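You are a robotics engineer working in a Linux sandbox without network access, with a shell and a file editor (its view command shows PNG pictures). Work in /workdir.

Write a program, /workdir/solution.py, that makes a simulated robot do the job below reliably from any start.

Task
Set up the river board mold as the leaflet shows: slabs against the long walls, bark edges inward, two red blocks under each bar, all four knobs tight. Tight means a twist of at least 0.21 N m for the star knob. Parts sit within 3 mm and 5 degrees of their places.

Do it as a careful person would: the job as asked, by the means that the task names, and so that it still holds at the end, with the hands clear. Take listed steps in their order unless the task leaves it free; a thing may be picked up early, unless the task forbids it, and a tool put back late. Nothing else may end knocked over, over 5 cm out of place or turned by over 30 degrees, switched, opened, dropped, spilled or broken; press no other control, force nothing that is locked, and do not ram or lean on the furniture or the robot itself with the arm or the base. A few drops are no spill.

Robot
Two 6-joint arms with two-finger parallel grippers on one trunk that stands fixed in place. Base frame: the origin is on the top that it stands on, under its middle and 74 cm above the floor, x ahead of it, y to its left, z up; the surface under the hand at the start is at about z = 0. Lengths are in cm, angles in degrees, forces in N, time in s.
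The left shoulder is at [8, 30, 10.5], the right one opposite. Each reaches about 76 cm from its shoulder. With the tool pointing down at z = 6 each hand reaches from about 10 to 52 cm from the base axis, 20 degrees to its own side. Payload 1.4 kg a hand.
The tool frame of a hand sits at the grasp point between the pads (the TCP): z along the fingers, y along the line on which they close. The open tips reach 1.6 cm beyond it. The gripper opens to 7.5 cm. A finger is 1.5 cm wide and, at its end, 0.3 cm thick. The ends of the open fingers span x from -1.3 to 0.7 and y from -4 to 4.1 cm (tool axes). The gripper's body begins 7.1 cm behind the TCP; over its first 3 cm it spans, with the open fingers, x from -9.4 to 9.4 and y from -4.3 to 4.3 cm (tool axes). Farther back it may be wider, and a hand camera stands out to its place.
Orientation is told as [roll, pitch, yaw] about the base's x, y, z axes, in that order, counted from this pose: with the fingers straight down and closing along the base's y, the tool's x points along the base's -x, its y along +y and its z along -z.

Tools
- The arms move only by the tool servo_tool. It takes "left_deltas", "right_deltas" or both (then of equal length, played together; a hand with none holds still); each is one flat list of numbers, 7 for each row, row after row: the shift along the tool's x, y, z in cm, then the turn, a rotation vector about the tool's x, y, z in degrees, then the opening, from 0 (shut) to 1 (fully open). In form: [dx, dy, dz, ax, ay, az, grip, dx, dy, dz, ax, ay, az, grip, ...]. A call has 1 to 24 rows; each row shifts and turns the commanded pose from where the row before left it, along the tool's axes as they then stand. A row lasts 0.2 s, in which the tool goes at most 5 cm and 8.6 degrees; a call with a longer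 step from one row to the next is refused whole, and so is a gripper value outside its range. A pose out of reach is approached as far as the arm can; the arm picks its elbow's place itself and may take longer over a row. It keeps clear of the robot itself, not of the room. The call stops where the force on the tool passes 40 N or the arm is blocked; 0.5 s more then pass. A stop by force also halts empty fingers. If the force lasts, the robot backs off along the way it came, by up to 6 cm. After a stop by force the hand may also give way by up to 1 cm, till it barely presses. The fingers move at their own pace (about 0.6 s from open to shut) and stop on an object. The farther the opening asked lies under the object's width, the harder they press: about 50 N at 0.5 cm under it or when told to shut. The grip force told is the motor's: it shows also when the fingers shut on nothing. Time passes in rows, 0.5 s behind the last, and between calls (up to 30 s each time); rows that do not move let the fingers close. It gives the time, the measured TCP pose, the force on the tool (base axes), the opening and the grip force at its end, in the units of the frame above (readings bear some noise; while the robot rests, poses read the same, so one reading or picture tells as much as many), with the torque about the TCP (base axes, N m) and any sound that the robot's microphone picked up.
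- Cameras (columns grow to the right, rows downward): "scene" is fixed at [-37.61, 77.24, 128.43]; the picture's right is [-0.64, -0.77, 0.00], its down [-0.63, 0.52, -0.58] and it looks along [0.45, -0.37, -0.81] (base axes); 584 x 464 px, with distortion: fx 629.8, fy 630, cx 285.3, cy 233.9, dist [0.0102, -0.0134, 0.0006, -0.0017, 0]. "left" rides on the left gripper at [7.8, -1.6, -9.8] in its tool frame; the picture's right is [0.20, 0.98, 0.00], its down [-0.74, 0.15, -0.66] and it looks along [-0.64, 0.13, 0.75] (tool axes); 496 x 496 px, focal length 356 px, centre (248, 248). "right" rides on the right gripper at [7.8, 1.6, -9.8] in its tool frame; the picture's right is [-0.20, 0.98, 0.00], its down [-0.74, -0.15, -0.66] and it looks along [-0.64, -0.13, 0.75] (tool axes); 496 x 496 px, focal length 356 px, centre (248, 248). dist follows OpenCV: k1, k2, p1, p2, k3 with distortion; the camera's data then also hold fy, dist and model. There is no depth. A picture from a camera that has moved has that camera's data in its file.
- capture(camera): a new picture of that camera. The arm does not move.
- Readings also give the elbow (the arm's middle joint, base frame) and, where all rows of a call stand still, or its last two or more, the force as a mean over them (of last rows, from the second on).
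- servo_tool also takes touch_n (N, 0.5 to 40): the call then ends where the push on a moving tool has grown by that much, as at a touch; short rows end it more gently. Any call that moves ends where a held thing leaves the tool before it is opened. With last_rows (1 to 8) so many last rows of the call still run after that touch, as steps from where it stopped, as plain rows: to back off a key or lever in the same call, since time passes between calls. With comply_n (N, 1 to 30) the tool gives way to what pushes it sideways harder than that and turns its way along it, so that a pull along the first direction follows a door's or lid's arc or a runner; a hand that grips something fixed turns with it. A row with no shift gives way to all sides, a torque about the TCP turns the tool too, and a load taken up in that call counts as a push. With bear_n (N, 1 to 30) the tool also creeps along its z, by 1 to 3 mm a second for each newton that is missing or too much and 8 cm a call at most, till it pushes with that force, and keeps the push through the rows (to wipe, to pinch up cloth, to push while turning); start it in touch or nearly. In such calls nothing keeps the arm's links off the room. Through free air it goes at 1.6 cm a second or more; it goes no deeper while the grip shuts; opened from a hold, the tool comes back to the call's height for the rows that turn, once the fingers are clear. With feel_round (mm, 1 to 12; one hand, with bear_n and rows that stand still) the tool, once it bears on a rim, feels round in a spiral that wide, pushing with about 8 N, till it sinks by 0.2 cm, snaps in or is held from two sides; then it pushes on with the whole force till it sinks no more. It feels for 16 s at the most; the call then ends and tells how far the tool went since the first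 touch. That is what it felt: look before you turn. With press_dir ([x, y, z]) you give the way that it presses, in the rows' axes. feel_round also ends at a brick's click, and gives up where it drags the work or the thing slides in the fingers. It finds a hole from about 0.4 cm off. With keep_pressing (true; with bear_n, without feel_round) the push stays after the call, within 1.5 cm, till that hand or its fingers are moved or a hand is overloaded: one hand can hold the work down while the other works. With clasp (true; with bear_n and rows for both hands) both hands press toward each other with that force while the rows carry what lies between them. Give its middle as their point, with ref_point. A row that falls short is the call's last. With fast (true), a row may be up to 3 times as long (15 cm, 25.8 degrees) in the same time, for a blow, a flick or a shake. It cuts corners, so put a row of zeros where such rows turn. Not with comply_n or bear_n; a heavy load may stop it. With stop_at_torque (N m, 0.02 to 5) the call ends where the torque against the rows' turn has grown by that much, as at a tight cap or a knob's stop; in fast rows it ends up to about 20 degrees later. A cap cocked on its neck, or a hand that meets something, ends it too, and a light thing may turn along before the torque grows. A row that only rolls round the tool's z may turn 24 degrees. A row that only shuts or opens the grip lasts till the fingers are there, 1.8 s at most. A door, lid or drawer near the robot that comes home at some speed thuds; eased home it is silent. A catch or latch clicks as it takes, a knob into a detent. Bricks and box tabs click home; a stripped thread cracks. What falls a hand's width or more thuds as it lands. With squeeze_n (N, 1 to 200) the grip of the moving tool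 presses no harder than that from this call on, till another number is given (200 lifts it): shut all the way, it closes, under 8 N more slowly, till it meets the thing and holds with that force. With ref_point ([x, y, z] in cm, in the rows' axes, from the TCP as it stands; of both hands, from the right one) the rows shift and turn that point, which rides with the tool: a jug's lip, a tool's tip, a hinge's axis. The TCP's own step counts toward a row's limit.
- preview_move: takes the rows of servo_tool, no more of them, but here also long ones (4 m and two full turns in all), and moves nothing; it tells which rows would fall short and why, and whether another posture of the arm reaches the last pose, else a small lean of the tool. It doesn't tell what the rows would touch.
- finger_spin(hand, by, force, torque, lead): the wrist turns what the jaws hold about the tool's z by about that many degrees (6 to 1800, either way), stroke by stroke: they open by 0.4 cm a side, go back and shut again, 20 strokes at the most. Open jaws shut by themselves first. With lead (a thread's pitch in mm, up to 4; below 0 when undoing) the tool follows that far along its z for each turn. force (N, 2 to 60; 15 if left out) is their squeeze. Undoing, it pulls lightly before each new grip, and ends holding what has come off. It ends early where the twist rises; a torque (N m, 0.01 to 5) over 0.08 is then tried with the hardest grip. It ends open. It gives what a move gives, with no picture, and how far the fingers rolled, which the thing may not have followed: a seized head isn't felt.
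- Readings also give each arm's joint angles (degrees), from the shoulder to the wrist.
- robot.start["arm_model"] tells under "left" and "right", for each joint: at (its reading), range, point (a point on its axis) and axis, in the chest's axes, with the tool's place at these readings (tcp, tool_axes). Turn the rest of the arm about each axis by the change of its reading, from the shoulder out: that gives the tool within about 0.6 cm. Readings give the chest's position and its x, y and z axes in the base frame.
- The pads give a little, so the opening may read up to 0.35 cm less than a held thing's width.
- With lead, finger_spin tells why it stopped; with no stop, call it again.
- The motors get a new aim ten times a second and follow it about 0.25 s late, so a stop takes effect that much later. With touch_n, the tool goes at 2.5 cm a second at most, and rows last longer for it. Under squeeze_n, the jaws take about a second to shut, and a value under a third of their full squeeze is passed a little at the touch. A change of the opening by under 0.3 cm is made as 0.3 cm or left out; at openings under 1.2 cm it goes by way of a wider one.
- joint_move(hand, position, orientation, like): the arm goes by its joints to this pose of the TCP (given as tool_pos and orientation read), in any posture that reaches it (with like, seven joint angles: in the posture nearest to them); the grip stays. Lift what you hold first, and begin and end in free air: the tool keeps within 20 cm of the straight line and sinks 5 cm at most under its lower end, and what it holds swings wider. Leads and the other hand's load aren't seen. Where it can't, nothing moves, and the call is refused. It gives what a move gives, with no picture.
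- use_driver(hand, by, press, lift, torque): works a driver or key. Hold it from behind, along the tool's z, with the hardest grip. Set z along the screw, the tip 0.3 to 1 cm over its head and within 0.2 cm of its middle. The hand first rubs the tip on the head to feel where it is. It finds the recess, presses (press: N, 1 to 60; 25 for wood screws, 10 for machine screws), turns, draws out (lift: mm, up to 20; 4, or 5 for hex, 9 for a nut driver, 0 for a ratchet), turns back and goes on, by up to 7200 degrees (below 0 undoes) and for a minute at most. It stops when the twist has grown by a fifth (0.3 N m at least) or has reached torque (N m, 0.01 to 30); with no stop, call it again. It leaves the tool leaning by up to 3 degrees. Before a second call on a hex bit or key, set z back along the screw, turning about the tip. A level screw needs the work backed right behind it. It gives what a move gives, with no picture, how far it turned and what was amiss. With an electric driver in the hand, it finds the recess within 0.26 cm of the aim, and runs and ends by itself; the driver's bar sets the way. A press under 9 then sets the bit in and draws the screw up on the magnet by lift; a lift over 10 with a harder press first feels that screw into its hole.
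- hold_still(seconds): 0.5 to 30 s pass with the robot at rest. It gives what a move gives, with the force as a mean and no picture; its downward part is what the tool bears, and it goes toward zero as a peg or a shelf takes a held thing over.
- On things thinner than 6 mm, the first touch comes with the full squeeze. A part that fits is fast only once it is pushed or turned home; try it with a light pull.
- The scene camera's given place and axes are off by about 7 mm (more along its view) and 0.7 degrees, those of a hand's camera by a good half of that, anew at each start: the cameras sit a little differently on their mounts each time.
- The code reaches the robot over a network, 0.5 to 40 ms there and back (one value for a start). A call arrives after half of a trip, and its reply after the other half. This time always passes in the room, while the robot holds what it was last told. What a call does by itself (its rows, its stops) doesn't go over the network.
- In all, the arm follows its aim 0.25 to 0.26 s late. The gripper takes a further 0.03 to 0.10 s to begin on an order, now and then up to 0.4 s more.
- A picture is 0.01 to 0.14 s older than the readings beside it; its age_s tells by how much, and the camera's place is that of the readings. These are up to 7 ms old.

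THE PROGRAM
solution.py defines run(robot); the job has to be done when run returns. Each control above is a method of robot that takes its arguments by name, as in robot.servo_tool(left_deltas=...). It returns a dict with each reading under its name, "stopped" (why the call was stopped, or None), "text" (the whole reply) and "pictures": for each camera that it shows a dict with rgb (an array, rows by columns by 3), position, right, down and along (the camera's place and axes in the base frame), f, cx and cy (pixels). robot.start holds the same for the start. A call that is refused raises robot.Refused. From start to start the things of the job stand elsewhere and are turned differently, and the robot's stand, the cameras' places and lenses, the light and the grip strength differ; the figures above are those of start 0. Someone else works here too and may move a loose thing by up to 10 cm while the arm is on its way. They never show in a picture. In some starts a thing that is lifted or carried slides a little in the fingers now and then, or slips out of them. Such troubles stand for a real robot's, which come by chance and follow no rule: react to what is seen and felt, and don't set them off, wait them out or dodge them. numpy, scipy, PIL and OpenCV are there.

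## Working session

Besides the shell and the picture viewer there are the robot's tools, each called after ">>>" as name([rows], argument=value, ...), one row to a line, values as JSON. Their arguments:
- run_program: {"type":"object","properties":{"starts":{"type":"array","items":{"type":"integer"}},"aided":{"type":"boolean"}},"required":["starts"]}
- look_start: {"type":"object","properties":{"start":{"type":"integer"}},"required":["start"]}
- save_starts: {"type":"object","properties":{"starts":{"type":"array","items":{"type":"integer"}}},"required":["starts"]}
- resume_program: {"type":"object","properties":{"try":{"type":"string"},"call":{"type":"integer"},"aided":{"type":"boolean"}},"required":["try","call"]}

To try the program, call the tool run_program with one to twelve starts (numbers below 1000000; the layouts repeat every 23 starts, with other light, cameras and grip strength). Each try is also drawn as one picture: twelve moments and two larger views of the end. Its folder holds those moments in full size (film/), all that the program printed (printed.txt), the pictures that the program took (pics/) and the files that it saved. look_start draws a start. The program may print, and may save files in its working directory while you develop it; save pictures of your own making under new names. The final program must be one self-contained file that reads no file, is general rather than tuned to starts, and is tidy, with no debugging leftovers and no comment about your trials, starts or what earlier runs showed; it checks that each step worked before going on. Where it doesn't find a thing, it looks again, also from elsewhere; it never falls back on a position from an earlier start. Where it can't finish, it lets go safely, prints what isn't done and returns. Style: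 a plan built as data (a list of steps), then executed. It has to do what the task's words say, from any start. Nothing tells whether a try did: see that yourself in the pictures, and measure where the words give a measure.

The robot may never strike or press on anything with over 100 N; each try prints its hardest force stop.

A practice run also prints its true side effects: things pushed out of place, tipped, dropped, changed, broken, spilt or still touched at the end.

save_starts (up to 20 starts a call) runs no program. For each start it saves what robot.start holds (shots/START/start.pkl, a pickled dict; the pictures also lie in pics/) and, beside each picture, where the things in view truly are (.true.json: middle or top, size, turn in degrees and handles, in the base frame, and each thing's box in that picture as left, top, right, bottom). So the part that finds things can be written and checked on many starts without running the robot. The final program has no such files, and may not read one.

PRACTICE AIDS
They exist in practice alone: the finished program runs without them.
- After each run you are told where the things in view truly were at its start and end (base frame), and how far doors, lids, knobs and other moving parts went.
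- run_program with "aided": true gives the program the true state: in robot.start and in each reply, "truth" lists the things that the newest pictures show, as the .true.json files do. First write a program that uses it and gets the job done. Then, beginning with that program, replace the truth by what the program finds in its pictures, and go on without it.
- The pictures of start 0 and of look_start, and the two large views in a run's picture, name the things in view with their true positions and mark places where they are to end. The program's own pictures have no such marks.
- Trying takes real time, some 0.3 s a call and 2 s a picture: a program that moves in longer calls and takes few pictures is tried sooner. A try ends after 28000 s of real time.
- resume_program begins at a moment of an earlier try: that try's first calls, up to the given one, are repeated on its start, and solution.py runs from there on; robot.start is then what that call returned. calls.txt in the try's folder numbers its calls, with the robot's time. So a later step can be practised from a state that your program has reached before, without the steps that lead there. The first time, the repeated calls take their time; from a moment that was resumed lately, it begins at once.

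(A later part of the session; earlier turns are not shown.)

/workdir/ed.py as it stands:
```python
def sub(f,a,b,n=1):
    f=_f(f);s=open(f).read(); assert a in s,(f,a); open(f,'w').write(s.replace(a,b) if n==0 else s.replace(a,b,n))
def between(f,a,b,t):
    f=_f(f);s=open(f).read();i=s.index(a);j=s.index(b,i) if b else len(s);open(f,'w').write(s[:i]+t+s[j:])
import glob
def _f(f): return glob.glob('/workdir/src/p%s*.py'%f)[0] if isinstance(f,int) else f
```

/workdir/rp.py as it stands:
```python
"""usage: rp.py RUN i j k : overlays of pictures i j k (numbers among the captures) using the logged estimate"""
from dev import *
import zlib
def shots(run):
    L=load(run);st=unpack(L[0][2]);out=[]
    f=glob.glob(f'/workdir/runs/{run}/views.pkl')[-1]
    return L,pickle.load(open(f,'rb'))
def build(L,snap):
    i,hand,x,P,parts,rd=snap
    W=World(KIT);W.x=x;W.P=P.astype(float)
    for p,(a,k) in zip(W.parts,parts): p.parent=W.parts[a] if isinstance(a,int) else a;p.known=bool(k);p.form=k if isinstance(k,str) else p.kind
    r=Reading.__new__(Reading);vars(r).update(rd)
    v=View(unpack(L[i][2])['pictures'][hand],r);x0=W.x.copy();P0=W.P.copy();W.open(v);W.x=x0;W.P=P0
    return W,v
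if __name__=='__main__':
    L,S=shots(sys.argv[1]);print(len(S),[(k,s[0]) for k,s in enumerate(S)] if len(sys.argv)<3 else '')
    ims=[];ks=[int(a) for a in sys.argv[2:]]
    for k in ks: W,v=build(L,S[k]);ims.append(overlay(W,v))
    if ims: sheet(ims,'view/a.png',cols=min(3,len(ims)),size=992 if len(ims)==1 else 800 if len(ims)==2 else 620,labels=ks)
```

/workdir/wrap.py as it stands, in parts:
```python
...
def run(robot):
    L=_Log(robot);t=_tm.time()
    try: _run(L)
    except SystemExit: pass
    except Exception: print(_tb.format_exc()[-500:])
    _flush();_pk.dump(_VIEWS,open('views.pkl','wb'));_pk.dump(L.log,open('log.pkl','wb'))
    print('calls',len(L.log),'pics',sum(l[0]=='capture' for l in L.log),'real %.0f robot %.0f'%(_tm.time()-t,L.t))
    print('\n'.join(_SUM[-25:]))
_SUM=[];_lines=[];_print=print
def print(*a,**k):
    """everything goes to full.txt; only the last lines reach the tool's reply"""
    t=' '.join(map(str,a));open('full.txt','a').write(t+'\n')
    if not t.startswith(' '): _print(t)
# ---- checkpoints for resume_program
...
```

>>> run_program(starts=[24,25,26,27,28,29,30,31,32,33,34,45], aided=true)

```text
start 24: the program ran to its end; ended at 1904 s after 1161 calls; force stops 0; side effects: none; picture: runs/029_start24/film.png
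truly, at the start (base frame, cm): mold base middle [31.7, 29.6, 3.8], turned -86.0 degrees; long white wall middle [31.4, 50.7, 1.5], turned -1.0 degrees; yellow end wall middle [32.6, 72.9, 1.5], turned -81.0 degrees; clamp bar middle [35.3, 61.8, 0.5], turned -86.0 degrees; long white wall middle [37.7, 56.3, 1.5], turned 5.0 degrees; yellow end wall middle [39.5, 66.8, 1.5], turned -82.0 degrees; clamp bar middle [37.7, -3.7, 0.5], turned -88.0 degrees; dark walnut slab middle [31.9, 9.4, 0.9], turned -180.0 degrees; pale maple slab middle [35.0, 2.6, 0.9], turned 180.0 degrees; red block middle [20.9, -6.3, 0.6], turned 102.0 degrees; red block middle [28.5, -14.6, 0.6], turned -113.0 degrees; red block middle [49.5, 3.7, 0.6], turned 85.0 degrees; red block middle [43.2, -15.1, 0.6], turned -48.0 degrees; star knob middle [23.0, 72.8, 1.0], turned -83.0 degrees; star knob middle [40.4, 80.3, 1.0], turned 66.0 degrees; star knob middle [11.8, -17.8, 1.0], turned -79.0 degrees
truly, at the end (base frame, cm): mold base middle [31.7, 29.6, 3.8], turned -86.0 degrees; long white wall middle [24.8, 29.1, 3.7], turned -85.0 degrees; clamp bar middle [35.7, 61.6, 0.5], turned -86.0 degrees; long white wall middle [38.8, 30.2, 3.7], turned -86.0 degrees; yellow end wall middle [4.6, 68.0, 0.6], turned 105.0 degrees; clamp bar middle [37.7, -3.7, 0.5], turned -88.0 degrees; dark walnut slab middle [31.9, 9.4, 0.9], turned -180.0 degrees; pale maple slab middle [35.0, 2.6, 0.9], turned 180.0 degrees; red block middle [20.9, -6.3, 0.6], turned 102.0 degrees; red block middle [28.5, -14.6, 0.6], turned -113.0 degrees; red block middle [49.5, 3.7, 0.6], turned 85.0 degrees; red block middle [43.2, -15.1, 0.6], turned -48.0 degrees; star knob middle [23.0, 72.8, 1.0], turned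 -83.0 degrees; star knob middle [40.4, 80.3, 1.0], turned 66.0 degrees; star knob middle [11.8, -17.8, 1.0], turned -79.0 degrees; star knob middle [46.4, -20.5, 1.0], turned 63.0 degrees
survey 17 [-0.6  -0.06 -0.03  0.08 -1.15 -0.36]
stand up long wall
TIPPED long wall
seen as fallen long wall
stand up end wall
TIPPED end wall
seen as fallen end wall
stand up fallen long wall
stand up fallen end wall
stand up fallen end wall
stand up fallen end wall
stand up fallen end wall
stand up fallen end wall
stand up fallen end wall
stand up fallen end wall
stand up fallen end wall
stand up fallen end wall
Trouble with the end wall: the end wall could not be taken
stand up fallen end wall
stand up fallen end wall
stand up fallen end wall
stand up fallen end wall
stand up fallen end wall
stand up fallen end wall
stand up fallen end wall
stand up fallen end wall
stand up fallen end wall
Trouble with the end wall: the end wall could not be taken
stand up fallen end wall
stand up fallen end wall
stand up fallen end wall
stand up fallen end wall
stand up fallen end wall
stand up fallen end wall
stand up fallen end wall
stand up fallen end wall
stand up fallen end wall
Trouble with the end wall: the end wall could not be taken
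stand up fallen end wall
stand up fallen end wall
stand up fallen end wall
stand up fallen end wall
stand up fallen end wall
stand up fallen end wall
stand up fallen end wall
stand up fallen end wall
stand up fallen end wall
Trouble with the end wall: the end wall could not be taken
stand up fallen end wall
stand up fallen end wall
stand up fallen end wall
stand up fallen end wall
stand up fallen end wall
stand up fallen end wall
stand up fallen end wall
stand up fallen end wall
stand up fallen end wall
Trouble with the end wall: the end wall could not be taken
Not done: end walls in the slots
calls 1162 pics 177 real 2704 robot 2301

start 25: the program ran to its end; ended at 2178 s after 1307 calls; force stops 0; side effects: none; picture: runs/029_start25/film.png
truly, at the start (base frame, cm): mold base middle [28.5, 32.9, 3.8], turned 1.0 degrees; long white wall middle [32.1, 49.8, 1.5], turned 10.0 degrees; yellow end wall middle [21.3, 74.2, 1.5], turned 74.0 degrees; clamp bar middle [28.6, 63.6, 0.5], turned -96.0 degrees; long white wall middle [38.9, 57.5, 1.5], turned -3.0 degrees; yellow end wall middle [40.6, 68.5, 1.5], turned -88.0 degrees; clamp bar middle [40.1, -4.6, 0.5], turned -99.0 degrees; dark walnut slab middle [35.4, 16.1, 0.9], turned -176.0 degrees; pale maple slab middle [23.4, 3.2, 0.9], turned 2.0 degrees; red block middle [21.5, -5.3, 0.6], turned -102.0 degrees; red block middle [14.1, -8.4, 0.6], turned 38.0 degrees; red block middle [40.5, -13.0, 0.6], turned -112.0 degrees; red block middle [44.9, -11.3, 0.6], turned 176.0 degrees; star knob middle [24.5, 81.7, 1.0], turned 168.0 degrees; star knob middle [31.3, 77.2, 1.0], turned 39.0 degrees; star knob middle [19.8, -15.7, 1.0], turned 147.0 degrees
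truly, at the end (base frame, cm): mold base middle [28.5, 32.9, 3.8], turned 1.0 degrees; long white wall middle [28.8, 25.9, 3.7], turned 1.0 degrees; yellow end wall middle [12.8, 71.0, 0.6], turned 103.0 degrees; clamp bar middle [28.6, 63.6, 0.5], turned -96.0 degrees; long white wall middle [28.4, 39.9, 3.7], turned 2.0 degrees; yellow end wall middle [40.1, 33.1, 3.7], turned -178.0 degrees; clamp bar middle [40.1, -4.6, 0.5], turned -99.0 degrees; dark walnut slab middle [35.4, 16.1, 0.9], turned -176.0 degrees; pale maple slab middle [23.4, 3.2, 0.9], turned 2.0 degrees; red block middle [40.5, -13.0, 0.6], turned -112.0 degrees; red block middle [44.9, -11.3, 0.6], turned 176.0 degrees; star knob middle [31.3, 77.2, 1.0], turned 39.0 degrees; yellow paint jar middle [28.0, -32.0, 5.1], turned -112.0 degrees; leaflet middle [62.0, 27.6, 13.3], turned -89.0 degrees; green paint jar middle [43.0, -30.0, 5.1], turned -96.0 degrees
survey 17 [-0.65  0.42  0.57  1.54 -0.14 -1.33]
stand up long wall
TIPPED long wall
seen as fallen long wall
stand up end wall
TIPPED end wall
seen as fallen end wall
stand up fallen long wall
stand up fallen end wall
stand up fallen end wall
stand up fallen end wall
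stand up fallen end wall
stand up fallen end wall
stand up fallen end wall
stand up fallen end wall
stand up fallen end wall
stand up fallen end wall
Trouble with the end wall: the end wall could not be taken
stand up fallen end wall
stand up fallen end wall
stand up fallen end wall
stand up fallen end wall
stand up fallen end wall
stand up fallen end wall
stand up fallen end wall
stand up fallen end wall
stand up fallen end wall
Trouble with the end wall: the end wall could not be taken
stand up fallen end wall
stand up fallen end wall
stand up fallen end wall
stand up fallen end wall
stand up fallen end wall
stand up fallen end wall
stand up fallen end wall
stand up fallen end wall
stand up fallen end wall
Trouble with the end wall: the end wall could not be taken
stand up fallen end wall
stand up fallen end wall
stand up fallen end wall
stand up fallen end wall
stand up fallen end wall
stand up fallen end wall
stand up fallen end wall
stand up fallen end wall
stand up fallen end wall
Trouble with the end wall: the end wall could not be taken
stand up fallen end wall
stand up fallen end wall
stand up fallen end wall
stand up fallen end wall
stand up fallen end wall
stand up fallen end wall
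stand up fallen end wall
stand up fallen end wall
stand up fallen end wall
Trouble with the end wall: the end wall could not be taken
Not done: end walls in the slots
calls 1308 pics 183 real 3089 robot 2695

start 26: the program ran to its end; ended at 264 s after 135 calls; force stops 0; side effects: none; picture: runs/029_start26/film.png
truly, at the start (base frame, cm): mold base middle [29.0, 34.6, 3.8], turned -175.0 degrees; long white wall middle [33.6, 50.4, 1.5], turned 2.0 degrees; yellow end wall middle [16.6, 65.8, 1.5], turned 84.0 degrees; clamp bar middle [39.3, 63.1, 0.5], turned -96.0 degrees; long white wall middle [30.3, 56.4, 1.5], turned 1.0 degrees; yellow end wall middle [36.9, 69.3, 1.5], turned -99.0 degrees; clamp bar middle [38.4, -2.7, 0.5], turned -88.0 degrees; dark walnut slab middle [42.7, 11.3, 0.9], turned -1.0 degrees; pale maple slab middle [38.5, 3.1, 0.9], turned -177.0 degrees; red block middle [18.5, -6.9, 0.6], turned 156.0 degrees; red block middle [15.0, 0.2, 0.6], turned 121.0 degrees; red block middle [38.2, -13.4, 0.6], turned -56.0 degrees; red block middle [44.7, -15.0, 0.6], turned -164.0 degrees; star knob middle [8.2, 74.3, 1.0], turned 150.0 degrees; star knob middle [21.2, 74.4, 1.0], turned 62.0 degrees; star knob middle [6.4, -8.8, 1.0], turned 159.0 degrees
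truly, at the end (base frame, cm): mold base middle [29.0, 34.6, 3.8], turned -175.0 degrees; long white wall middle [6.1, 62.8, 1.3], turned 122.0 degrees; yellow end wall middle [17.5, 63.1, 0.6], turned -122.0 degrees; clamp bar middle [39.3, 63.1, 0.5], turned -96.0 degrees; long white wall middle [28.4, 41.6, 3.7], turned 5.0 degrees; yellow end wall middle [36.9, 69.3, 1.5], turned -99.0 degrees; clamp bar middle [38.4, -2.7, 0.5], turned -88.0 degrees; dark walnut slab middle [42.7, 11.3, 0.9], turned -1.0 degrees; pale maple slab middle [38.5, 3.1, 0.9], turned -177.0 degrees; red block middle [15.0, 0.2, 0.6], turned 121.0 degrees; red block middle [38.2, -13.4, 0.6], turned -56.0 degrees; red block middle [44.7, -15.0, 0.6], turned -164.0 degrees; star knob middle [8.2, 74.3, 1.0], turned 150.0 degrees; star knob middle [21.2, 74.4, 1.0], turned 62.0 degrees; star knob middle [6.4, -8.8, 1.0], turned 159.0 degrees; yellow paint jar middle [28.0, -32.0, 5.1], turned -112.0 degrees
survey 17 [-0.65 -0.17  0.28  1.56 -1.44 -0.78]
stand up long wall
TIPPED long wall
seen as fallen long wall
stand up end wall
TIPPED end wall
seen as fallen end wall
stand up fallen long wall
Trouble with the long wall: no way to stand the long wall up was found
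stand up fallen long wall
Trouble with the long wall: no way to stand the long wall up was found
stand up fallen long wall
Trouble with the long wall: no way to stand the long wall up was found
stand up fallen long wall
Trouble with the long wall: no way to stand the long wall up was found
stand up fallen long wall
Trouble with the long wall: no way to stand the long wall up was found
Not done: long walls over the studs; end walls in the slots
calls 136 pics 33 real 520 robot 270

start 27: the program ran to its end; ended at 2156 s after 1311 calls; force stops 0; side effects: none; picture: runs/029_start27/film.png
truly, at the start (base frame, cm): mold base middle [32.5, 30.9, 3.8], turned -94.0 degrees; long white wall middle [38.0, 51.0, 1.5], turned -3.0 degrees; yellow end wall middle [12.0, 60.8, 1.5], turned -165.0 degrees; clamp bar middle [32.3, 61.7, 0.5], turned -91.0 degrees; long white wall middle [36.0, 56.7, 1.5], turned -3.0 degrees; yellow end wall middle [45.5, 74.4, 1.5], turned 156.0 degrees; clamp bar middle [39.1, -4.3, 0.5], turned -88.0 degrees; dark walnut slab middle [38.3, 10.7, 0.9], turned 179.0 degrees; pale maple slab middle [44.3, 2.9, 0.9], turned -3.0 degrees; red block middle [25.9, -1.6, 0.6], turned -117.0 degrees; red block middle [26.8, -13.9, 0.6], turned -79.0 degrees; red block middle [32.1, -13.0, 0.6], turned -64.0 degrees; red block middle [42.7, -11.7, 0.6], turned -31.0 degrees; star knob middle [32.1, 78.7, 1.0], turned -167.0 degrees; star knob middle [26.2, 82.9, 1.0], turned -138.0 degrees; star knob middle [19.4, -20.9, 1.0], turned 154.0 degrees
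truly, at the end (base frame, cm): mold base middle [32.5, 30.9, 3.8], turned -94.0 degrees; long white wall middle [39.6, 30.5, 3.7], turned 85.0 degrees; yellow end wall middle [20.5, 65.3, 0.6], turned 101.0 degrees; clamp bar middle [32.3, 61.7, 0.5], turned -91.0 degrees; long white wall middle [25.5, 31.4, 3.7], turned 85.0 degrees; yellow end wall middle [33.5, 42.4, 3.7], turned 86.0 degrees; clamp bar middle [39.1, -4.3, 0.5], turned -88.0 degrees; dark walnut slab middle [38.3, 10.7, 0.9], turned 179.0 degrees; pale maple slab middle [44.3, 2.9, 0.9], turned -3.0 degrees; red block middle [25.9, -1.6, 0.6], turned -117.0 degrees; red block middle [26.8, -13.9, 0.6], turned -79.0 degrees; red block middle [32.1, -13.0, 0.6], turned -64.0 degrees; red block middle [42.7, -11.7, 0.6], turned -31.0 degrees; star knob middle [32.1, 78.7, 1.0], turned -167.0 degrees; star knob middle [26.2, 82.9, 1.0], turned -138.0 degrees; star knob middle [19.4, -20.9, 1.0], turned 154.0 degrees
survey 17 [ 0.2  -0.68  0.82  3.58  2.51  0.52]
stand up long wall
TIPPED long wall
seen as fallen long wall
stand up end wall
TIPPED end wall
seen as fallen end wall
stand up fallen long wall
Trouble with the long wall: the left arm was stopped: stopped in row 8 (left hand): the held thing left the tool; the commanded pose is now the measured one
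stand up fallen end wall
stand up fallen end wall
stand up fallen end wall
stand up fallen end wall
stand up fallen end wall
stand up fallen end wall
stand up fallen end wall
stand up fallen end wall
stand up fallen end wall
Trouble with the end wall: the end wall could not be taken
MISSED end wall 4.23
MISSED end wall 4.23
Trouble with the end wall: no way to carry the end wall was found
stand up fallen end wall
stand up fallen end wall
stand up fallen end wall
stand up fallen end wall
stand up fallen end wall
stand up fallen end wall
stand up fallen end wall
stand up fallen end wall
stand up fallen end wall
Trouble with the end wall: the end wall could not be taken
stand up fallen end wall
stand up fallen end wall
stand up fallen end wall
stand up fallen end wall
stand up fallen end wall
stand up fallen end wall
stand up fallen end wall
stand up fallen end wall
stand up fallen end wall
Trouble with the end wall: the end wall could not be taken
stand up fallen end wall
stand up fallen end wall
stand up fallen end wall
stand up fallen end wall
stand up fallen end wall
Trouble with the end wall: the left arm was stopped: stopped in row 2 (left hand): the held thing left the tool; the commanded pose is now the measured one
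stand up fallen end wall
stand up fallen end wall
stand up fallen end wall
stand up fallen end wall
stand up fallen end wall
stand up fallen end wall
stand up fallen end wall
stand up fallen end wall
stand up fallen end wall
Trouble with the end wall: the end wall could not be taken
Not done: end walls in the slots
calls 1312 pics 198 real 2943 robot 2520

start 28: the program ran to its end; ended at 492 s after 319 calls; force stops 0; side effects: none; picture: runs/029_start28/film.png
truly, at the start (base frame, cm): mold base middle [33.3, 30.9, 3.8], turned -88.0 degrees; long white wall middle [22.1, 49.8, 1.5], turned 3.0 degrees; yellow end wall middle [24.3, 69.4, 1.5], turned -85.0 degrees; clamp bar middle [32.1, 64.1, 0.5], turned -81.0 degrees; long white wall middle [33.9, 57.1, 1.5], turned -5.0 degrees; yellow end wall middle [43.7, 78.0, 1.5], turned 10.0 degrees; clamp bar middle [39.7, -6.4, 0.5], turned -90.0 degrees; dark walnut slab middle [33.1, 8.9, 0.9], turned -173.0 degrees; pale maple slab middle [29.1, 1.0, 0.9], turned -176.0 degrees; red block middle [14.0, -10.6, 0.6], turned -78.0 degrees; red block middle [28.7, -13.1, 0.6], turned 52.0 degrees; red block middle [33.3, -15.5, 0.6], turned 13.0 degrees; red block middle [39.8, -19.2, 0.6], turned -4.0 degrees; star knob middle [23.4, 81.5, 1.0], turned 48.0 degrees; star knob middle [30.8, 75.5, 1.0], turned 0.0 degrees; star knob middle [7.6, -10.9, 1.0], turned -120.0 degrees
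truly, at the end (base frame, cm): mold base middle [33.3, 30.9, 3.8], turned -88.0 degrees; long white wall middle [40.4, 31.1, 3.7], turned 92.0 degrees; clamp bar middle [32.1, 64.1, 0.5], turned -81.0 degrees; long white wall middle [26.3, 30.6, 3.7], turned 91.0 degrees; yellow end wall middle [33.8, 19.3, 3.7], turned -88.0 degrees; clamp bar middle [39.7, -6.4, 0.5], turned -90.0 degrees; dark walnut slab middle [33.1, 8.9, 0.9], turned -173.0 degrees; pale maple slab middle [29.1, 1.0, 0.9], turned -176.0 degrees; red block middle [14.0, -10.6, 0.6], turned -78.0 degrees; red block middle [28.7, -13.1, 0.6], turned 52.0 degrees; red block middle [33.3, -15.5, 0.6], turned 13.0 degrees; red block middle [39.8, -19.2, 0.6], turned -4.0 degrees; star knob middle [23.4, 81.5, 1.0], turned 48.0 degrees; star knob middle [30.8, 75.5, 1.0], turned 0.0 degrees; star knob middle [7.6, -10.9, 1.0], turned -120.0 degrees; star knob middle [15.7, -19.3, 1.0], turned 54.0 degrees
survey 17 [ 0.27 -0.56  0.07  0.98  2.22  2.36]
stand up long wall
TIPPED long wall
seen as fallen long wall
stand up end wall
TIPPED end wall
seen as end wall
stand up fallen long wall
The mold is set up.
calls 320 pics 60 real 816 robot 608

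start 29: the program ran to its end; ended at 400 s after 245 calls; force stops 0; side effects: none; picture: runs/029_start29/film.png
truly, at the start (base frame, cm): mold base middle [28.8, 30.8, 3.8], turned 179.0 degrees; long white wall middle [36.5, 51.0, 1.5], turned -1.0 degrees; yellow end wall middle [17.5, 64.9, 1.5], turned -67.0 degrees; clamp bar middle [36.9, 63.0, 0.5], turned 79.0 degrees; long white wall middle [35.0, 56.5, 1.5], turned 0.0 degrees; yellow end wall middle [43.5, 73.6, 1.5], turned -84.0 degrees; clamp bar middle [35.0, -5.4, 0.5], turned -90.0 degrees; dark walnut slab middle [31.5, 11.4, 0.9], turned 169.0 degrees; pale maple slab middle [38.6, 2.5, 0.9], turned 174.0 degrees; red block middle [10.4, -11.2, 0.6], turned 24.0 degrees; red block middle [33.0, -14.6, 0.6], turned -88.0 degrees; red block middle [23.6, -0.8, 0.6], turned -168.0 degrees; star knob middle [27.3, 80.7, 1.0], turned 170.0 degrees; star knob middle [32.4, 69.4, 1.0], turned 162.0 degrees; star knob middle [20.4, -9.2, 1.0], turned -7.0 degrees; star knob middle [26.8, -15.6, 1.0], turned 123.0 degrees
truly, at the end (base frame, cm): mold base middle [28.8, 30.8, 3.8], turned 179.0 degrees; long white wall middle [28.8, 23.8, 3.7], turned -1.0 degrees; yellow end wall middle [40.4, 30.6, 3.7], turned 180.0 degrees; clamp bar middle [36.9, 63.0, 0.5], turned 79.0 degrees; long white wall middle [28.9, 37.8, 3.7], turned -1.0 degrees; yellow end wall middle [17.4, 31.0, 3.7], turned 180.0 degrees; clamp bar middle [35.0, -5.4, 0.5], turned -90.0 degrees; dark walnut slab middle [31.5, 11.4, 0.9], turned 169.0 degrees; pale maple slab middle [38.6, 2.5, 0.9], turned 174.0 degrees; red block middle [10.4, -11.2, 0.6], turned 24.0 degrees; red block middle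 [33.0, -14.6, 0.6], turned -88.0 degrees; red block middle [23.6, -0.8, 0.6], turned -168.0 degrees; red block middle [52.5, -5.3, 0.6], turned -71.0 degrees; star knob middle [27.3, 80.7, 1.0], turned 170.0 degrees; star knob middle [32.4, 69.4, 1.0], turned 162.0 degrees; star knob middle [20.4, -9.2, 1.0], turned -7.0 degrees
survey 17 [-0.36 -0.32  0.42  1.04  1.68 -0.94]
stand up long wall
TIPPED long wall
seen as fallen long wall
stand up end wall
TIPPED end wall
seen as end wall
stand up fallen long wall
The mold is set up.
calls 246 pics 52 real 647 robot 445

start 30: the program ran to its end; ended at 1238 s after 748 calls; force stops 0; side effects: none; picture: runs/029_start30/film.png
truly, at the start (base frame, cm): mold base middle [31.4, 33.5, 3.8], turned -15.0 degrees; long white wall middle [32.8, 51.6, 1.5], turned 3.0 degrees; yellow end wall middle [28.3, 69.9, 1.5], turned -91.0 degrees; clamp bar middle [33.1, 62.6, 0.5], turned -89.0 degrees; long white wall middle [33.2, 56.8, 1.5], turned 0.0 degrees; yellow end wall middle [42.9, 73.7, 1.5], turned -111.0 degrees; clamp bar middle [35.0, -4.6, 0.5], turned -92.0 degrees; dark walnut slab middle [38.2, 12.3, 0.9], turned 158.0 degrees; pale maple slab middle [43.5, 1.5, 0.9], turned -5.0 degrees; red block middle [28.2, 1.6, 0.6], turned 49.0 degrees; red block middle [30.3, -15.4, 0.6], turned -51.0 degrees; red block middle [36.9, -10.0, 0.6], turned -77.0 degrees; red block middle [37.9, -15.7, 0.6], turned -33.0 degrees; star knob middle [28.0, 74.7, 1.0], turned -27.0 degrees; star knob middle [18.6, 74.5, 1.0], turned -156.0 degrees; star knob middle [11.1, -11.1, 1.0], turned -162.0 degrees
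truly, at the end (base frame, cm): mold base middle [31.4, 33.5, 3.8], turned -15.0 degrees; long white wall middle [29.7, 26.7, 3.7], turned -16.0 degrees; yellow end wall middle [9.4, 67.0, 0.6], turned -68.0 degrees; clamp bar middle [33.1, 62.6, 0.5], turned -89.0 degrees; long white wall middle [33.3, 40.2, 3.7], turned -15.0 degrees; yellow end wall middle [42.6, 30.3, 3.7], turned -15.0 degrees; clamp bar middle [35.0, -4.6, 0.5], turned -92.0 degrees; dark walnut slab middle [38.2, 12.3, 0.9], turned 158.0 degrees; pale maple slab middle [43.5, 1.5, 0.9], turned -5.0 degrees; red block middle [28.2, 1.6, 0.6], turned 49.0 degrees; red block middle [30.3, -15.4, 0.6], turned -51.0 degrees; red block middle [36.9, -10.0, 0.6], turned -77.0 degrees; red block middle [37.9, -15.7, 0.6], turned -33.0 degrees; star knob middle [28.0, 74.7, 1.0], turned -27.0 degrees; star knob middle [18.6, 74.5, 1.0], turned -156.0 degrees; star knob middle [11.1, -11.1, 1.0], turned -162.0 degrees
survey 17 [ 1.   -0.14 -0.29 -1.77  2.22  2.37]
stand up long wall
TIPPED long wall
seen as fallen long wall
stand up end wall
TIPPED end wall
seen as fallen end wall
stand up fallen long wall
stand up fallen end wall
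stand up fallen end wall
Trouble with the end wall: the left arm was stopped: stopped in row 4 (left hand): the held thing left the tool; the commanded pose is now the measured one
stand up fallen end wall
stand up fallen end wall
stand up fallen end wall
stand up fallen end wall
stand up fallen end wall
stand up fallen end wall
stand up fallen end wall
stand up fallen end wall
stand up fallen end wall
Trouble with the end wall: the end wall could not be taken
stand up fallen end wall
stand up fallen end wall
stand up fallen end wall
stand up fallen end wall
stand up fallen end wall
Trouble with the end wall: the left arm was stopped: stopped in row 5 (left hand): the held thing left the tool; the commanded pose is now the measured one
stand up fallen end wall
stand up fallen end wall
stand up fallen end wall
stand up fallen end wall
stand up fallen end wall
stand up fallen end wall
stand up fallen end wall
stand up fallen end wall
stand up fallen end wall
Trouble with the end wall: the end wall could not be taken
stand up fallen end wall
Trouble with the end wall: the left arm was stopped: stopped in row 6 (left hand): the held thing left the tool; the commanded pose is now the measured one
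Not done: end walls in the slots
calls 749 pics 127 real 1784 robot 1461

start 31: the program ran to its end; ended at 287 s after 153 calls; force stops 0; side effects: none; picture: runs/029_start31/film.png
truly, at the start (base frame, cm): mold base middle [24.2, 26.9, 3.8], turned -87.0 degrees; long white wall middle [27.5, 46.3, 1.5], turned 2.0 degrees; yellow end wall middle [8.8, 57.3, 1.5], turned -59.0 degrees; clamp bar middle [34.8, 58.6, 0.5], turned -98.0 degrees; long white wall middle [31.6, 53.0, 1.5], turned -1.0 degrees; yellow end wall middle [37.9, 64.0, 1.5], turned -95.0 degrees; clamp bar middle [32.2, -9.2, 0.5], turned -94.0 degrees; dark walnut slab middle [30.6, 6.4, 0.9], turned -179.0 degrees; pale maple slab middle [34.3, -2.3, 0.9], turned 173.0 degrees; red block middle [10.7, 0.0, 0.6], turned 49.0 degrees; red block middle [14.9, -13.0, 0.6], turned -117.0 degrees; red block middle [23.8, -14.2, 0.6], turned -89.0 degrees; red block middle [30.0, -15.2, 0.6], turned 93.0 degrees; star knob middle [18.1, 64.6, 1.0], turned 163.0 degrees; star knob middle [5.1, -9.3, 1.0], turned -62.0 degrees; star knob middle [26.9, -23.1, 1.0], turned -117.0 degrees
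truly, at the end (base frame, cm): mold base middle [24.2, 26.9, 3.8], turned -87.0 degrees; clamp bar middle [34.8, 58.6, 0.5], turned -98.0 degrees; long white wall middle [31.2, 27.2, 3.7], turned -87.0 degrees; yellow end wall middle [37.9, 64.0, 1.5], turned -95.0 degrees; clamp bar middle [32.2, -9.2, 0.5], turned -94.0 degrees; dark walnut slab middle [30.6, 6.4, 0.9], turned -179.0 degrees; pale maple slab middle [34.3, -2.3, 0.9], turned 173.0 degrees; red block middle [10.7, 0.0, 0.6], turned 49.0 degrees; red block middle [23.8, -14.2, 0.6], turned -89.0 degrees; red block middle [30.0, -15.2, 0.6], turned 93.0 degrees; star knob middle [5.1, -9.3, 1.0], turned -62.0 degrees; star knob middle [26.9, -23.1, 1.0], turned -117.0 degrees; yellow paint jar middle [23.0, -37.0, 5.1], turned -112.0 degrees; green paint jar middle [38.0, -35.0, 5.1], turned -96.0 degrees; leaflet middle [58.9, 24.5, 13.3], turned -91.0 degrees; red paint jar middle [50.0, 61.0, 5.1], turned -89.0 degrees
survey 17 [ 0.08 -0.17  0.34  1.7   0.92 -0.18]
stand up long wall
TIPPED long wall
seen as fallen long wall
stand up end wall
TIPPED end wall
seen as end wall
stand up fallen long wall
Trouble with the long wall: no way to stand the long wall up was found
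stand up fallen long wall
Trouble with the long wall: no way to stand the long wall up was found
stand up fallen long wall
Trouble with the long wall: no way to stand the long wall up was found
stand up fallen long wall
Trouble with the long wall: no way to stand the long wall up was found
stand up fallen long wall
Trouble with the long wall: no way to stand the long wall up was found
Not done: long walls over the studs; end walls in the slots
calls 154 pics 35 real 531 robot 317

start 32: the program ran to its end; ended at 1477 s after 1022 calls; force stops 0; side effects: none; picture: runs/029_start32/film.png
truly, at the start (base frame, cm): mold base middle [28.4, 28.2, 3.8], turned 179.0 degrees; long white wall middle [39.8, 44.5, 1.5], turned -4.0 degrees; yellow end wall middle [27.8, 73.0, 1.5], turned 52.0 degrees; clamp bar middle [22.8, 61.0, 0.5], turned -90.0 degrees; long white wall middle [32.3, 52.7, 1.5], turned -3.0 degrees; yellow end wall middle [41.0, 68.6, 1.5], turned -24.0 degrees; clamp bar middle [33.2, -3.5, 0.5], turned -87.0 degrees; dark walnut slab middle [35.1, 12.4, 0.9], turned 175.0 degrees; pale maple slab middle [31.6, 2.7, 0.9], turned 177.0 degrees; red block middle [16.6, -7.2, 0.6], turned 161.0 degrees; red block middle [43.9, -17.4, 0.6], turned 62.0 degrees; star knob middle [11.3, 74.2, 1.0], turned -29.0 degrees; star knob middle [31.2, -18.2, 1.0], turned -102.0 degrees; green paint jar middle [43.0, -30.0, 5.1], turned -96.0 degrees; yellow paint jar middle [28.0, -32.0, 5.1], turned -112.0 degrees; dried pour middle [64.0, -22.0, 0.9], turned -95.0 degrees
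truly, at the end (base frame, cm): 
survey 17 [-0.17 -0.17  0.06  0.09 -1.98 -1.03]
stand up long wall
TIPPED long wall
seen as fallen long wall
stand up end wall
TIPPED end wall
seen as fallen end wall
stand up fallen long wall
stand up fallen end wall
stand up fallen end wall
stand up fallen end wall
SLID end wall [ 0.15  0.02  0.72  0.01  0.02 -0.01]
stand up fallen end wall
stand up fallen end wall
SLID end wall [-0.01  0.07  0.71  0.01  0.02 -0.  ]
stand up fallen end wall
stand up fallen end wall
stand up fallen end wall
Trouble with the end wall: the left arm was stopped: stopped in row 1 (left hand): the arm was blocked (forearm on something outside); the commanded pose is now the measured one
stand up fallen end wall
stand up fallen end wall
stand up fallen end wall
stand up fallen end wall
MISSED fallen end wall 5.95
stand up fallen end wall
stand up fallen end wall
stand up fallen end wall
stand up fallen end wall
stand up fallen end wall
Trouble with the end wall: the end wall could not be taken
stand up fallen end wall
SLID end wall [-0.2   0.    0.7   0.01  0.02  0.  ]
stand up fallen end wall
stand up fallen end wall
stand up fallen end wall
stand up fallen end wall
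Trouble with the end wall: the end wall does not show in the fingers
The mold is set up.
calls 1023 pics 129 real 2262 robot 1946

start 33: the program ran to its end; ended at 256 s after 142 calls; force stops 0; side effects: none; picture: runs/029_start33/film.png
truly, at the start (base frame, cm): mold base middle [32.5, 29.2, 3.8], turned -162.0 degrees; long white wall middle [33.3, 50.1, 1.5], turned 0.0 degrees; yellow end wall middle [12.6, 65.8, 1.5], turned -36.0 degrees; clamp bar middle [32.4, 63.5, 0.5], turned -89.0 degrees; long white wall middle [32.1, 57.3, 1.5], turned 4.0 degrees; yellow end wall middle [37.0, 71.8, 1.5], turned -63.0 degrees; clamp bar middle [43.3, -3.5, 0.5], turned -91.0 degrees; dark walnut slab middle [36.5, 9.2, 0.9], turned 180.0 degrees; pale maple slab middle [35.1, 2.5, 0.9], turned -179.0 degrees; red block middle [19.5, -1.0, 0.6], turned 142.0 degrees; red block middle [25.6, -6.6, 0.6], turned -114.0 degrees; red block middle [37.4, -11.5, 0.6], turned 102.0 degrees; red block middle [47.1, -9.9, 0.6], turned -108.0 degrees; star knob middle [21.3, 73.2, 1.0], turned -96.0 degrees; star knob middle [14.4, 77.7, 1.0], turned 118.0 degrees; star knob middle [22.5, -17.2, 1.0], turned 156.0 degrees
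truly, at the end (base frame, cm): mold base middle [32.5, 29.2, 3.8], turned -162.0 degrees; long white wall middle [10.6, 1.4, 1.3], turned -60.0 degrees; yellow end wall middle [12.7, 62.6, 1.5], turned -38.0 degrees; clamp bar middle [32.4, 63.5, 0.5], turned -89.0 degrees; long white wall middle [30.5, 35.9, 3.7], turned 18.0 degrees; yellow end wall middle [37.0, 71.8, 1.5], turned -63.0 degrees; clamp bar middle [43.3, -3.5, 0.5], turned -91.0 degrees; dark walnut slab middle [36.5, 9.2, 0.9], turned 180.0 degrees; red block middle [25.6, -6.6, 0.6], turned -114.0 degrees; red block middle [37.4, -11.5, 0.6], turned 102.0 degrees; red block middle [47.1, -9.9, 0.6], turned -108.0 degrees; star knob middle [21.3, 73.2, 1.0], turned -96.0 degrees; star knob middle [14.4, 77.7, 1.0], turned 118.0 degrees; star knob middle [22.5, -17.2, 1.0], turned 156.0 degrees; star knob middle [30.4, -18.3, 1.0], turned 9.0 degrees; yellow paint jar middle [28.0, -32.0, 5.1], turned -112.0 degrees
survey 17 [ 0.43 -0.44  0.24  2.03  0.39  0.56]
stand up long wall
TIPPED long wall
seen as fallen long wall
stand up end wall
TIPPED end wall
seen as end wall
stand up fallen long wall
Trouble with the long wall: no way to stand the long wall up was found
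stand up fallen long wall
Trouble with the long wall: no way to stand the long wall up was found
stand up fallen long wall
Trouble with the long wall: no way to stand the long wall up was found
stand up fallen long wall
Trouble with the long wall: no way to stand the long wall up was found
stand up fallen long wall
Trouble with the long wall: no way to stand the long wall up was found
Not done: long walls over the studs; end walls in the slots
calls 143 pics 32 real 464 robot 272

start 34: the program ran to its end; ended at 1953 s after 1131 calls; force stops 0; side effects: none; picture: runs/029_start34/film.png
truly, at the start (base frame, cm): mold base middle [32.5, 29.3, 3.8], turned -92.0 degrees; long white wall middle [19.7, 50.7, 1.5], turned 174.0 degrees; yellow end wall middle [4.1, 69.4, 1.5], turned -72.0 degrees; clamp bar middle [33.2, 64.6, 0.5], turned -90.0 degrees; long white wall middle [23.4, 56.7, 1.5], turned -2.0 degrees; yellow end wall middle [37.8, 77.0, 1.5], turned -134.0 degrees; clamp bar middle [30.8, -4.0, 0.5], turned -84.0 degrees; dark walnut slab middle [30.0, 9.8, 0.9], turned -180.0 degrees; pale maple slab middle [29.5, 3.4, 0.9], turned 178.0 degrees; red block middle [18.6, -3.5, 0.6], turned -92.0 degrees; red block middle [24.0, -11.1, 0.6], turned 123.0 degrees; red block middle [36.5, -18.7, 0.6], turned 76.0 degrees; red block middle [45.7, -6.9, 0.6], turned -37.0 degrees; star knob middle [16.8, 75.5, 1.0], turned -165.0 degrees; star knob middle [28.8, 78.3, 1.0], turned 178.0 degrees; star knob middle [8.6, -6.0, 1.0], turned 55.0 degrees
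truly, at the end (base frame, cm): mold base middle [32.5, 29.3, 3.8], turned -92.0 degrees; long white wall middle [39.6, 29.1, 3.7], turned -92.0 degrees; yellow end wall middle [15.0, 63.1, 0.6], turned -77.0 degrees; clamp bar middle [40.2, 58.3, 0.5], turned -82.0 degrees; long white wall middle [25.6, 29.5, 3.7], turned 88.0 degrees; yellow end wall middle [33.0, 40.9, 3.7], turned 89.0 degrees; clamp bar middle [30.8, -4.0, 0.5], turned -84.0 degrees; dark walnut slab middle [30.0, 9.8, 0.9], turned -180.0 degrees; pale maple slab middle [29.5, 3.4, 0.9], turned 178.0 degrees; red block middle [45.7, -6.9, 0.6], turned -37.0 degrees; star knob middle [28.8, 78.3, 1.0], turned 178.0 degrees; star knob middle [18.7, -16.5, 1.0], turned 35.0 degrees; yellow paint jar middle [23.0, -32.0, 5.1], turned -112.0 degrees; leaflet middle [57.6, 32.6, 13.3], turned -83.0 degrees; green paint jar middle [38.0, -30.0, 5.1], turned -96.0 degrees
survey 17 [-0.62 -0.09  0.52  2.76  1.76  0.44]
stand up long wall
tip failed no way to stand the long wall up was found
stand up end wall
TIPPED end wall
seen as fallen end wall
stand up fallen end wall
stand up fallen end wall
stand up fallen end wall
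stand up fallen end wall
stand up fallen end wall
stand up fallen end wall
stand up fallen end wall
stand up fallen end wall
stand up fallen end wall
Trouble with the end wall: the end wall could not be taken
MISSED end wall 4.16
stand up fallen end wall
stand up fallen end wall
stand up fallen end wall
stand up fallen end wall
stand up fallen end wall
stand up fallen end wall
stand up fallen end wall
stand up fallen end wall
stand up fallen end wall
Trouble with the end wall: the end wall could not be taken
stand up fallen end wall
stand up fallen end wall
stand up fallen end wall
stand up fallen end wall
stand up fallen end wall
stand up fallen end wall
stand up fallen end wall
stand up fallen end wall
stand up fallen end wall
Trouble with the end wall: the end wall could not be taken
stand up fallen end wall
stand up fallen end wall
stand up fallen end wall
stand up fallen end wall
stand up fallen end wall
stand up fallen end wall
stand up fallen end wall
stand up fallen end wall
stand up fallen end wall
Trouble with the end wall: the end wall could not be taken
stand up fallen end wall
stand up fallen end wall
stand up fallen end wall
stand up fallen end wall
stand up fallen end wall
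stand up fallen end wall
stand up fallen end wall
stand up fallen end wall
stand up fallen end wall
Trouble with the end wall: the end wall could not be taken
Not done: end walls in the slots
calls 1132 pics 176 real 2802 robot 2401

start 45: the program ran to its end; ended at 243 s after 129 calls; force stops 0; side effects: none; picture: runs/029_start45/film.png
truly, at the start (base frame, cm): mold base middle [34.2, 25.4, 3.8], turned 2.0 degrees; yellow end wall middle [8.6, 69.0, 1.5], turned 177.0 degrees; clamp bar middle [34.0, 64.4, 0.5], turned -89.0 degrees; long white wall middle [25.6, 57.1, 1.5], turned -1.0 degrees; yellow end wall middle [38.4, 77.6, 1.5], turned 175.0 degrees; clamp bar middle [32.3, -8.4, 0.5], turned 73.0 degrees; dark walnut slab middle [33.5, 9.9, 0.9], turned -178.0 degrees; pale maple slab middle [42.3, 1.2, 0.9], turned 168.0 degrees; red block middle [21.6, -1.4, 0.6], turned -96.0 degrees; red block middle [20.1, -6.0, 0.6], turned 122.0 degrees; red block middle [37.3, -19.7, 0.6], turned -162.0 degrees; red block middle [30.7, -19.7, 0.6], turned 116.0 degrees; star knob middle [24.5, 72.5, 1.0], turned 114.0 degrees; star knob middle [30.4, 74.4, 1.0], turned -102.0 degrees; star knob middle [19.9, -19.6, 1.0], turned -30.0 degrees; star knob middle [46.2, -11.3, 1.0], turned -91.0 degrees
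truly, at the end (base frame, cm): mold base middle [34.2, 25.4, 3.8], turned 2.0 degrees; long white wall middle [9.3, 1.4, 1.3], turned -94.0 degrees; clamp bar middle [34.0, 64.4, 0.5], turned -89.0 degrees; long white wall middle [33.8, 32.3, 3.7], turned 2.0 degrees; yellow end wall middle [38.4, 77.6, 1.5], turned 175.0 degrees; clamp bar middle [32.3, -8.4, 0.5], turned 73.0 degrees; dark walnut slab middle [33.5, 9.9, 0.9], turned -178.0 degrees; pale maple slab middle [42.3, 1.2, 0.9], turned 168.0 degrees; red block middle [21.6, -1.4, 0.6], turned -96.0 degrees; red block middle [20.1, -6.0, 0.6], turned 122.0 degrees; red block middle [37.3, -19.7, 0.6], turned -162.0 degrees; red block middle [30.7, -19.7, 0.6], turned 116.0 degrees; star knob middle [19.9, -19.6, 1.0], turned -30.0 degrees; star knob middle [46.2, -11.3, 1.0], turned -91.0 degrees; yellow paint jar middle [28.0, -32.0, 5.1], turned -112.0 degrees; green paint jar middle [43.0, -30.0, 5.1], turned -96.0 degrees
survey 17 [ 0.05 -0.38 -0.14 -0.42  0.62  0.91]
stand up long wall
TIPPED long wall
seen as fallen long wall
stand up end wall
TIPPED end wall
seen as end wall
stand up fallen long wall
Trouble with the long wall: no way to stand the long wall up was found
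stand up fallen long wall
Trouble with the long wall: no way to stand the long wall up was found
stand up fallen long wall
Trouble with the long wall: no way to stand the long wall up was found
stand up fallen long wall
Trouble with the long wall: no way to stand the long wall up was found
stand up fallen long wall
Trouble with the long wall: no way to stand the long wall up was found
Not done: long walls over the studs; end walls in the slots
calls 130 pics 31 real 463 robot 260
```

```bash
cd /workdir; python3 - <<'E'
from ed import *
sub('wrap.py',"    if not t.startswith(' '): _print(t)","    if not t.startswith(' '): _SUM.append(t[:110])")
sub('wrap.py',"    print('\\n'.join(_SUM[-25:]))","    _print(' | '.join(_SUM if len(_SUM)<13 else _SUM[:8]+['...%d'%len(_SUM)]+_SUM[-4:]))")
E
for r in 27 34; do grep -B14 "^MISSED end wall" runs/029_start$r/full.txt | grep -v "follow\|\[pic" | cut -c1-100 | head -30; done; grep -h excess runs/029_start2[89]/full.txt | head -30
```

```text
 pick end wall left [43.47 74.62  1.16] moved 0.02 0.1
   excess [ 0.    1.2  -1.2   1.2   0.   -0.03]
 pick end wall left [43.86 74.64  1.16] moved 0.39 0.2
   settle [-2.99 -9.95 -5.56] [-1.49  1.01 -0.1 ]
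   settle [ -7.29 -10.05 -15.76] [-2.4   1.94 -0.15]
   settle [ -4.89  -9.05 -13.76] [-2.15  1.74 -0.11]
   settle [ -6.89  -9.25 -15.16] [-2.42  2.13 -0.03]
   settle [ -4.28 -10.12 -10.65] [-1.69  1.34 -0.26]
   settle [-4.38 -8.92 -8.05] [-1.41  1.22 -0.16]
   settle [-5.28 -7.52 -9.35] [-1.45  1.14 -0.01]
   settle [ -5.48  -8.82 -10.35] [-1.84  1.5  -0.1 ]
MISSED end wall 4.23
   excess [ 0.    1.2  -1.2   0.28  0.    0.  ]
   excess [ 0.   1.2 -1.2  1.2  0.   0. ]
 pick end wall left [43.56 74.63  1.17] moved 0.30 0.3
   settle [  0.13  -9.39 -20.48] [-2.64  1.52 -0.12]
   settle [ -5.97  -9.89 -24.38] [-3.23  2.04  0.06]
   settle [ -5.07 -10.79 -22.78] [-3.18  2.22 -0.05]
   settle [ -8.37 -11.59 -29.88] [-4.35  2.9   0.02]
   settle [ -5.36 -13.99  -8.36] [-2.41  1.67 -0.1 ]
   settle [ -6.86 -12.59  -8.16] [-2.41  1.29 -0.06]
   settle [ -6.16 -12.69  -8.86] [-2.68  1.46 -0.12]
   settle [ -6.46 -12.39  -8.86] [-2.61  1.34 -0.06]
MISSED end wall 4.23
 == checkpoint 325 trouble t=570
 == checkpoint 327  t=571
   excess [0.   0.   0.32 0.   0.   0.  ]
 pick end wall left [36.88 77.52  2.38] moved 0.26 0.3
   settle [ 0.36 -3.11  0.72] [ 0.29  0.14 -0.21]
   settle [-1.44 -1.61 -1.28] [-0.06 -0.08 -0.01]
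   settle [-0.3   0.38 -2.34] [-0.36  0.21  0.15]
   settle [ 1.5  -0.82 -2.94] [-0.08  0.07 -0.15]
   settle [-0.6   0.78  7.86] [ 0.49 -0.21  0.05]
   settle [ 1.3  -0.72 -3.24] [-0.22  0.07 -0.25]
   settle [-1.4  -0.82 -2.24] [-0.36  0.21 -0.05]
   settle [ 3.6   2.58 12.76] [ 1.34 -1.06  0.05]
MISSED end wall 4.16
   excess [ 0.    0.01 -0.64  0.    0.    0.  ]
   excess [ 0.    0.   -0.49  0.    0.    0.  ]
   excess [ 0.    0.14 -0.41  0.    0.    0.  ]
   excess [0.   0.   0.   0.62 0.   0.  ]
   excess [ 0.   0.  -0.5  0.   0.   0. ]
   excess [ 0.    0.    0.    0.   -0.77  0.24]
   excess [0.   0.   0.   0.17 0.42 0.  ]
   excess [ 0.22  0.   -0.78  0.46  0.14  0.44]
   excess [ 0.    0.52 -0.4   0.    0.    0.  ]
   excess [0.   0.   0.48 0.   0.   0.  ]
   excess [ 0.    0.    0.    0.   -1.07  0.  ]
   excess [ 0.   -0.04  0.    1.03  0.6   0.  ]
   excess [-0.34  0.15 -1.2   0.19  0.   -0.23]
   excess [0.   0.85 0.16 0.   0.   0.  ]
   excess [ 0.    0.08 -0.4   0.    0.    0.  ]
   excess [ 0.    0.   -0.35  0.13  0.    0.  ]
   excess [ 0.   -0.14 -0.47  0.24  0.    0.  ]
   excess [ 0.    0.   -0.61  0.5   0.    0.  ]
   excess [ 0.    0.39 -0.85  0.    0.    0.  ]
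   excess [ 0.   -0.43  0.27  0.    0.    0.  ]
   excess [ 0.   -0.11 -0.53  0.3   0.    0.  ]
   excess [ 0.    0.    1.2  -0.34  0.    0.  ]
   excess [ 0.    0.   -0.83  0.    0.    0.  ]
   excess [ 0.   -0.54  0.    0.    0.    0.  ]
   excess [ 0.   -0.51  0.    0.48  0.    0.  ]
   excess [0.   0.33 0.   0.   0.   0.  ]
   excess [ 0.    0.   -0.54  0.06  0.    0.  ]
   excess [ 0.   -0.34  0.79  0.    0.    0.  ]
   excess [ 0.    0.12 -0.67  0.    0.    0.  ]
   excess [0.31 0.   0.   0.   0.   0.  ]
```

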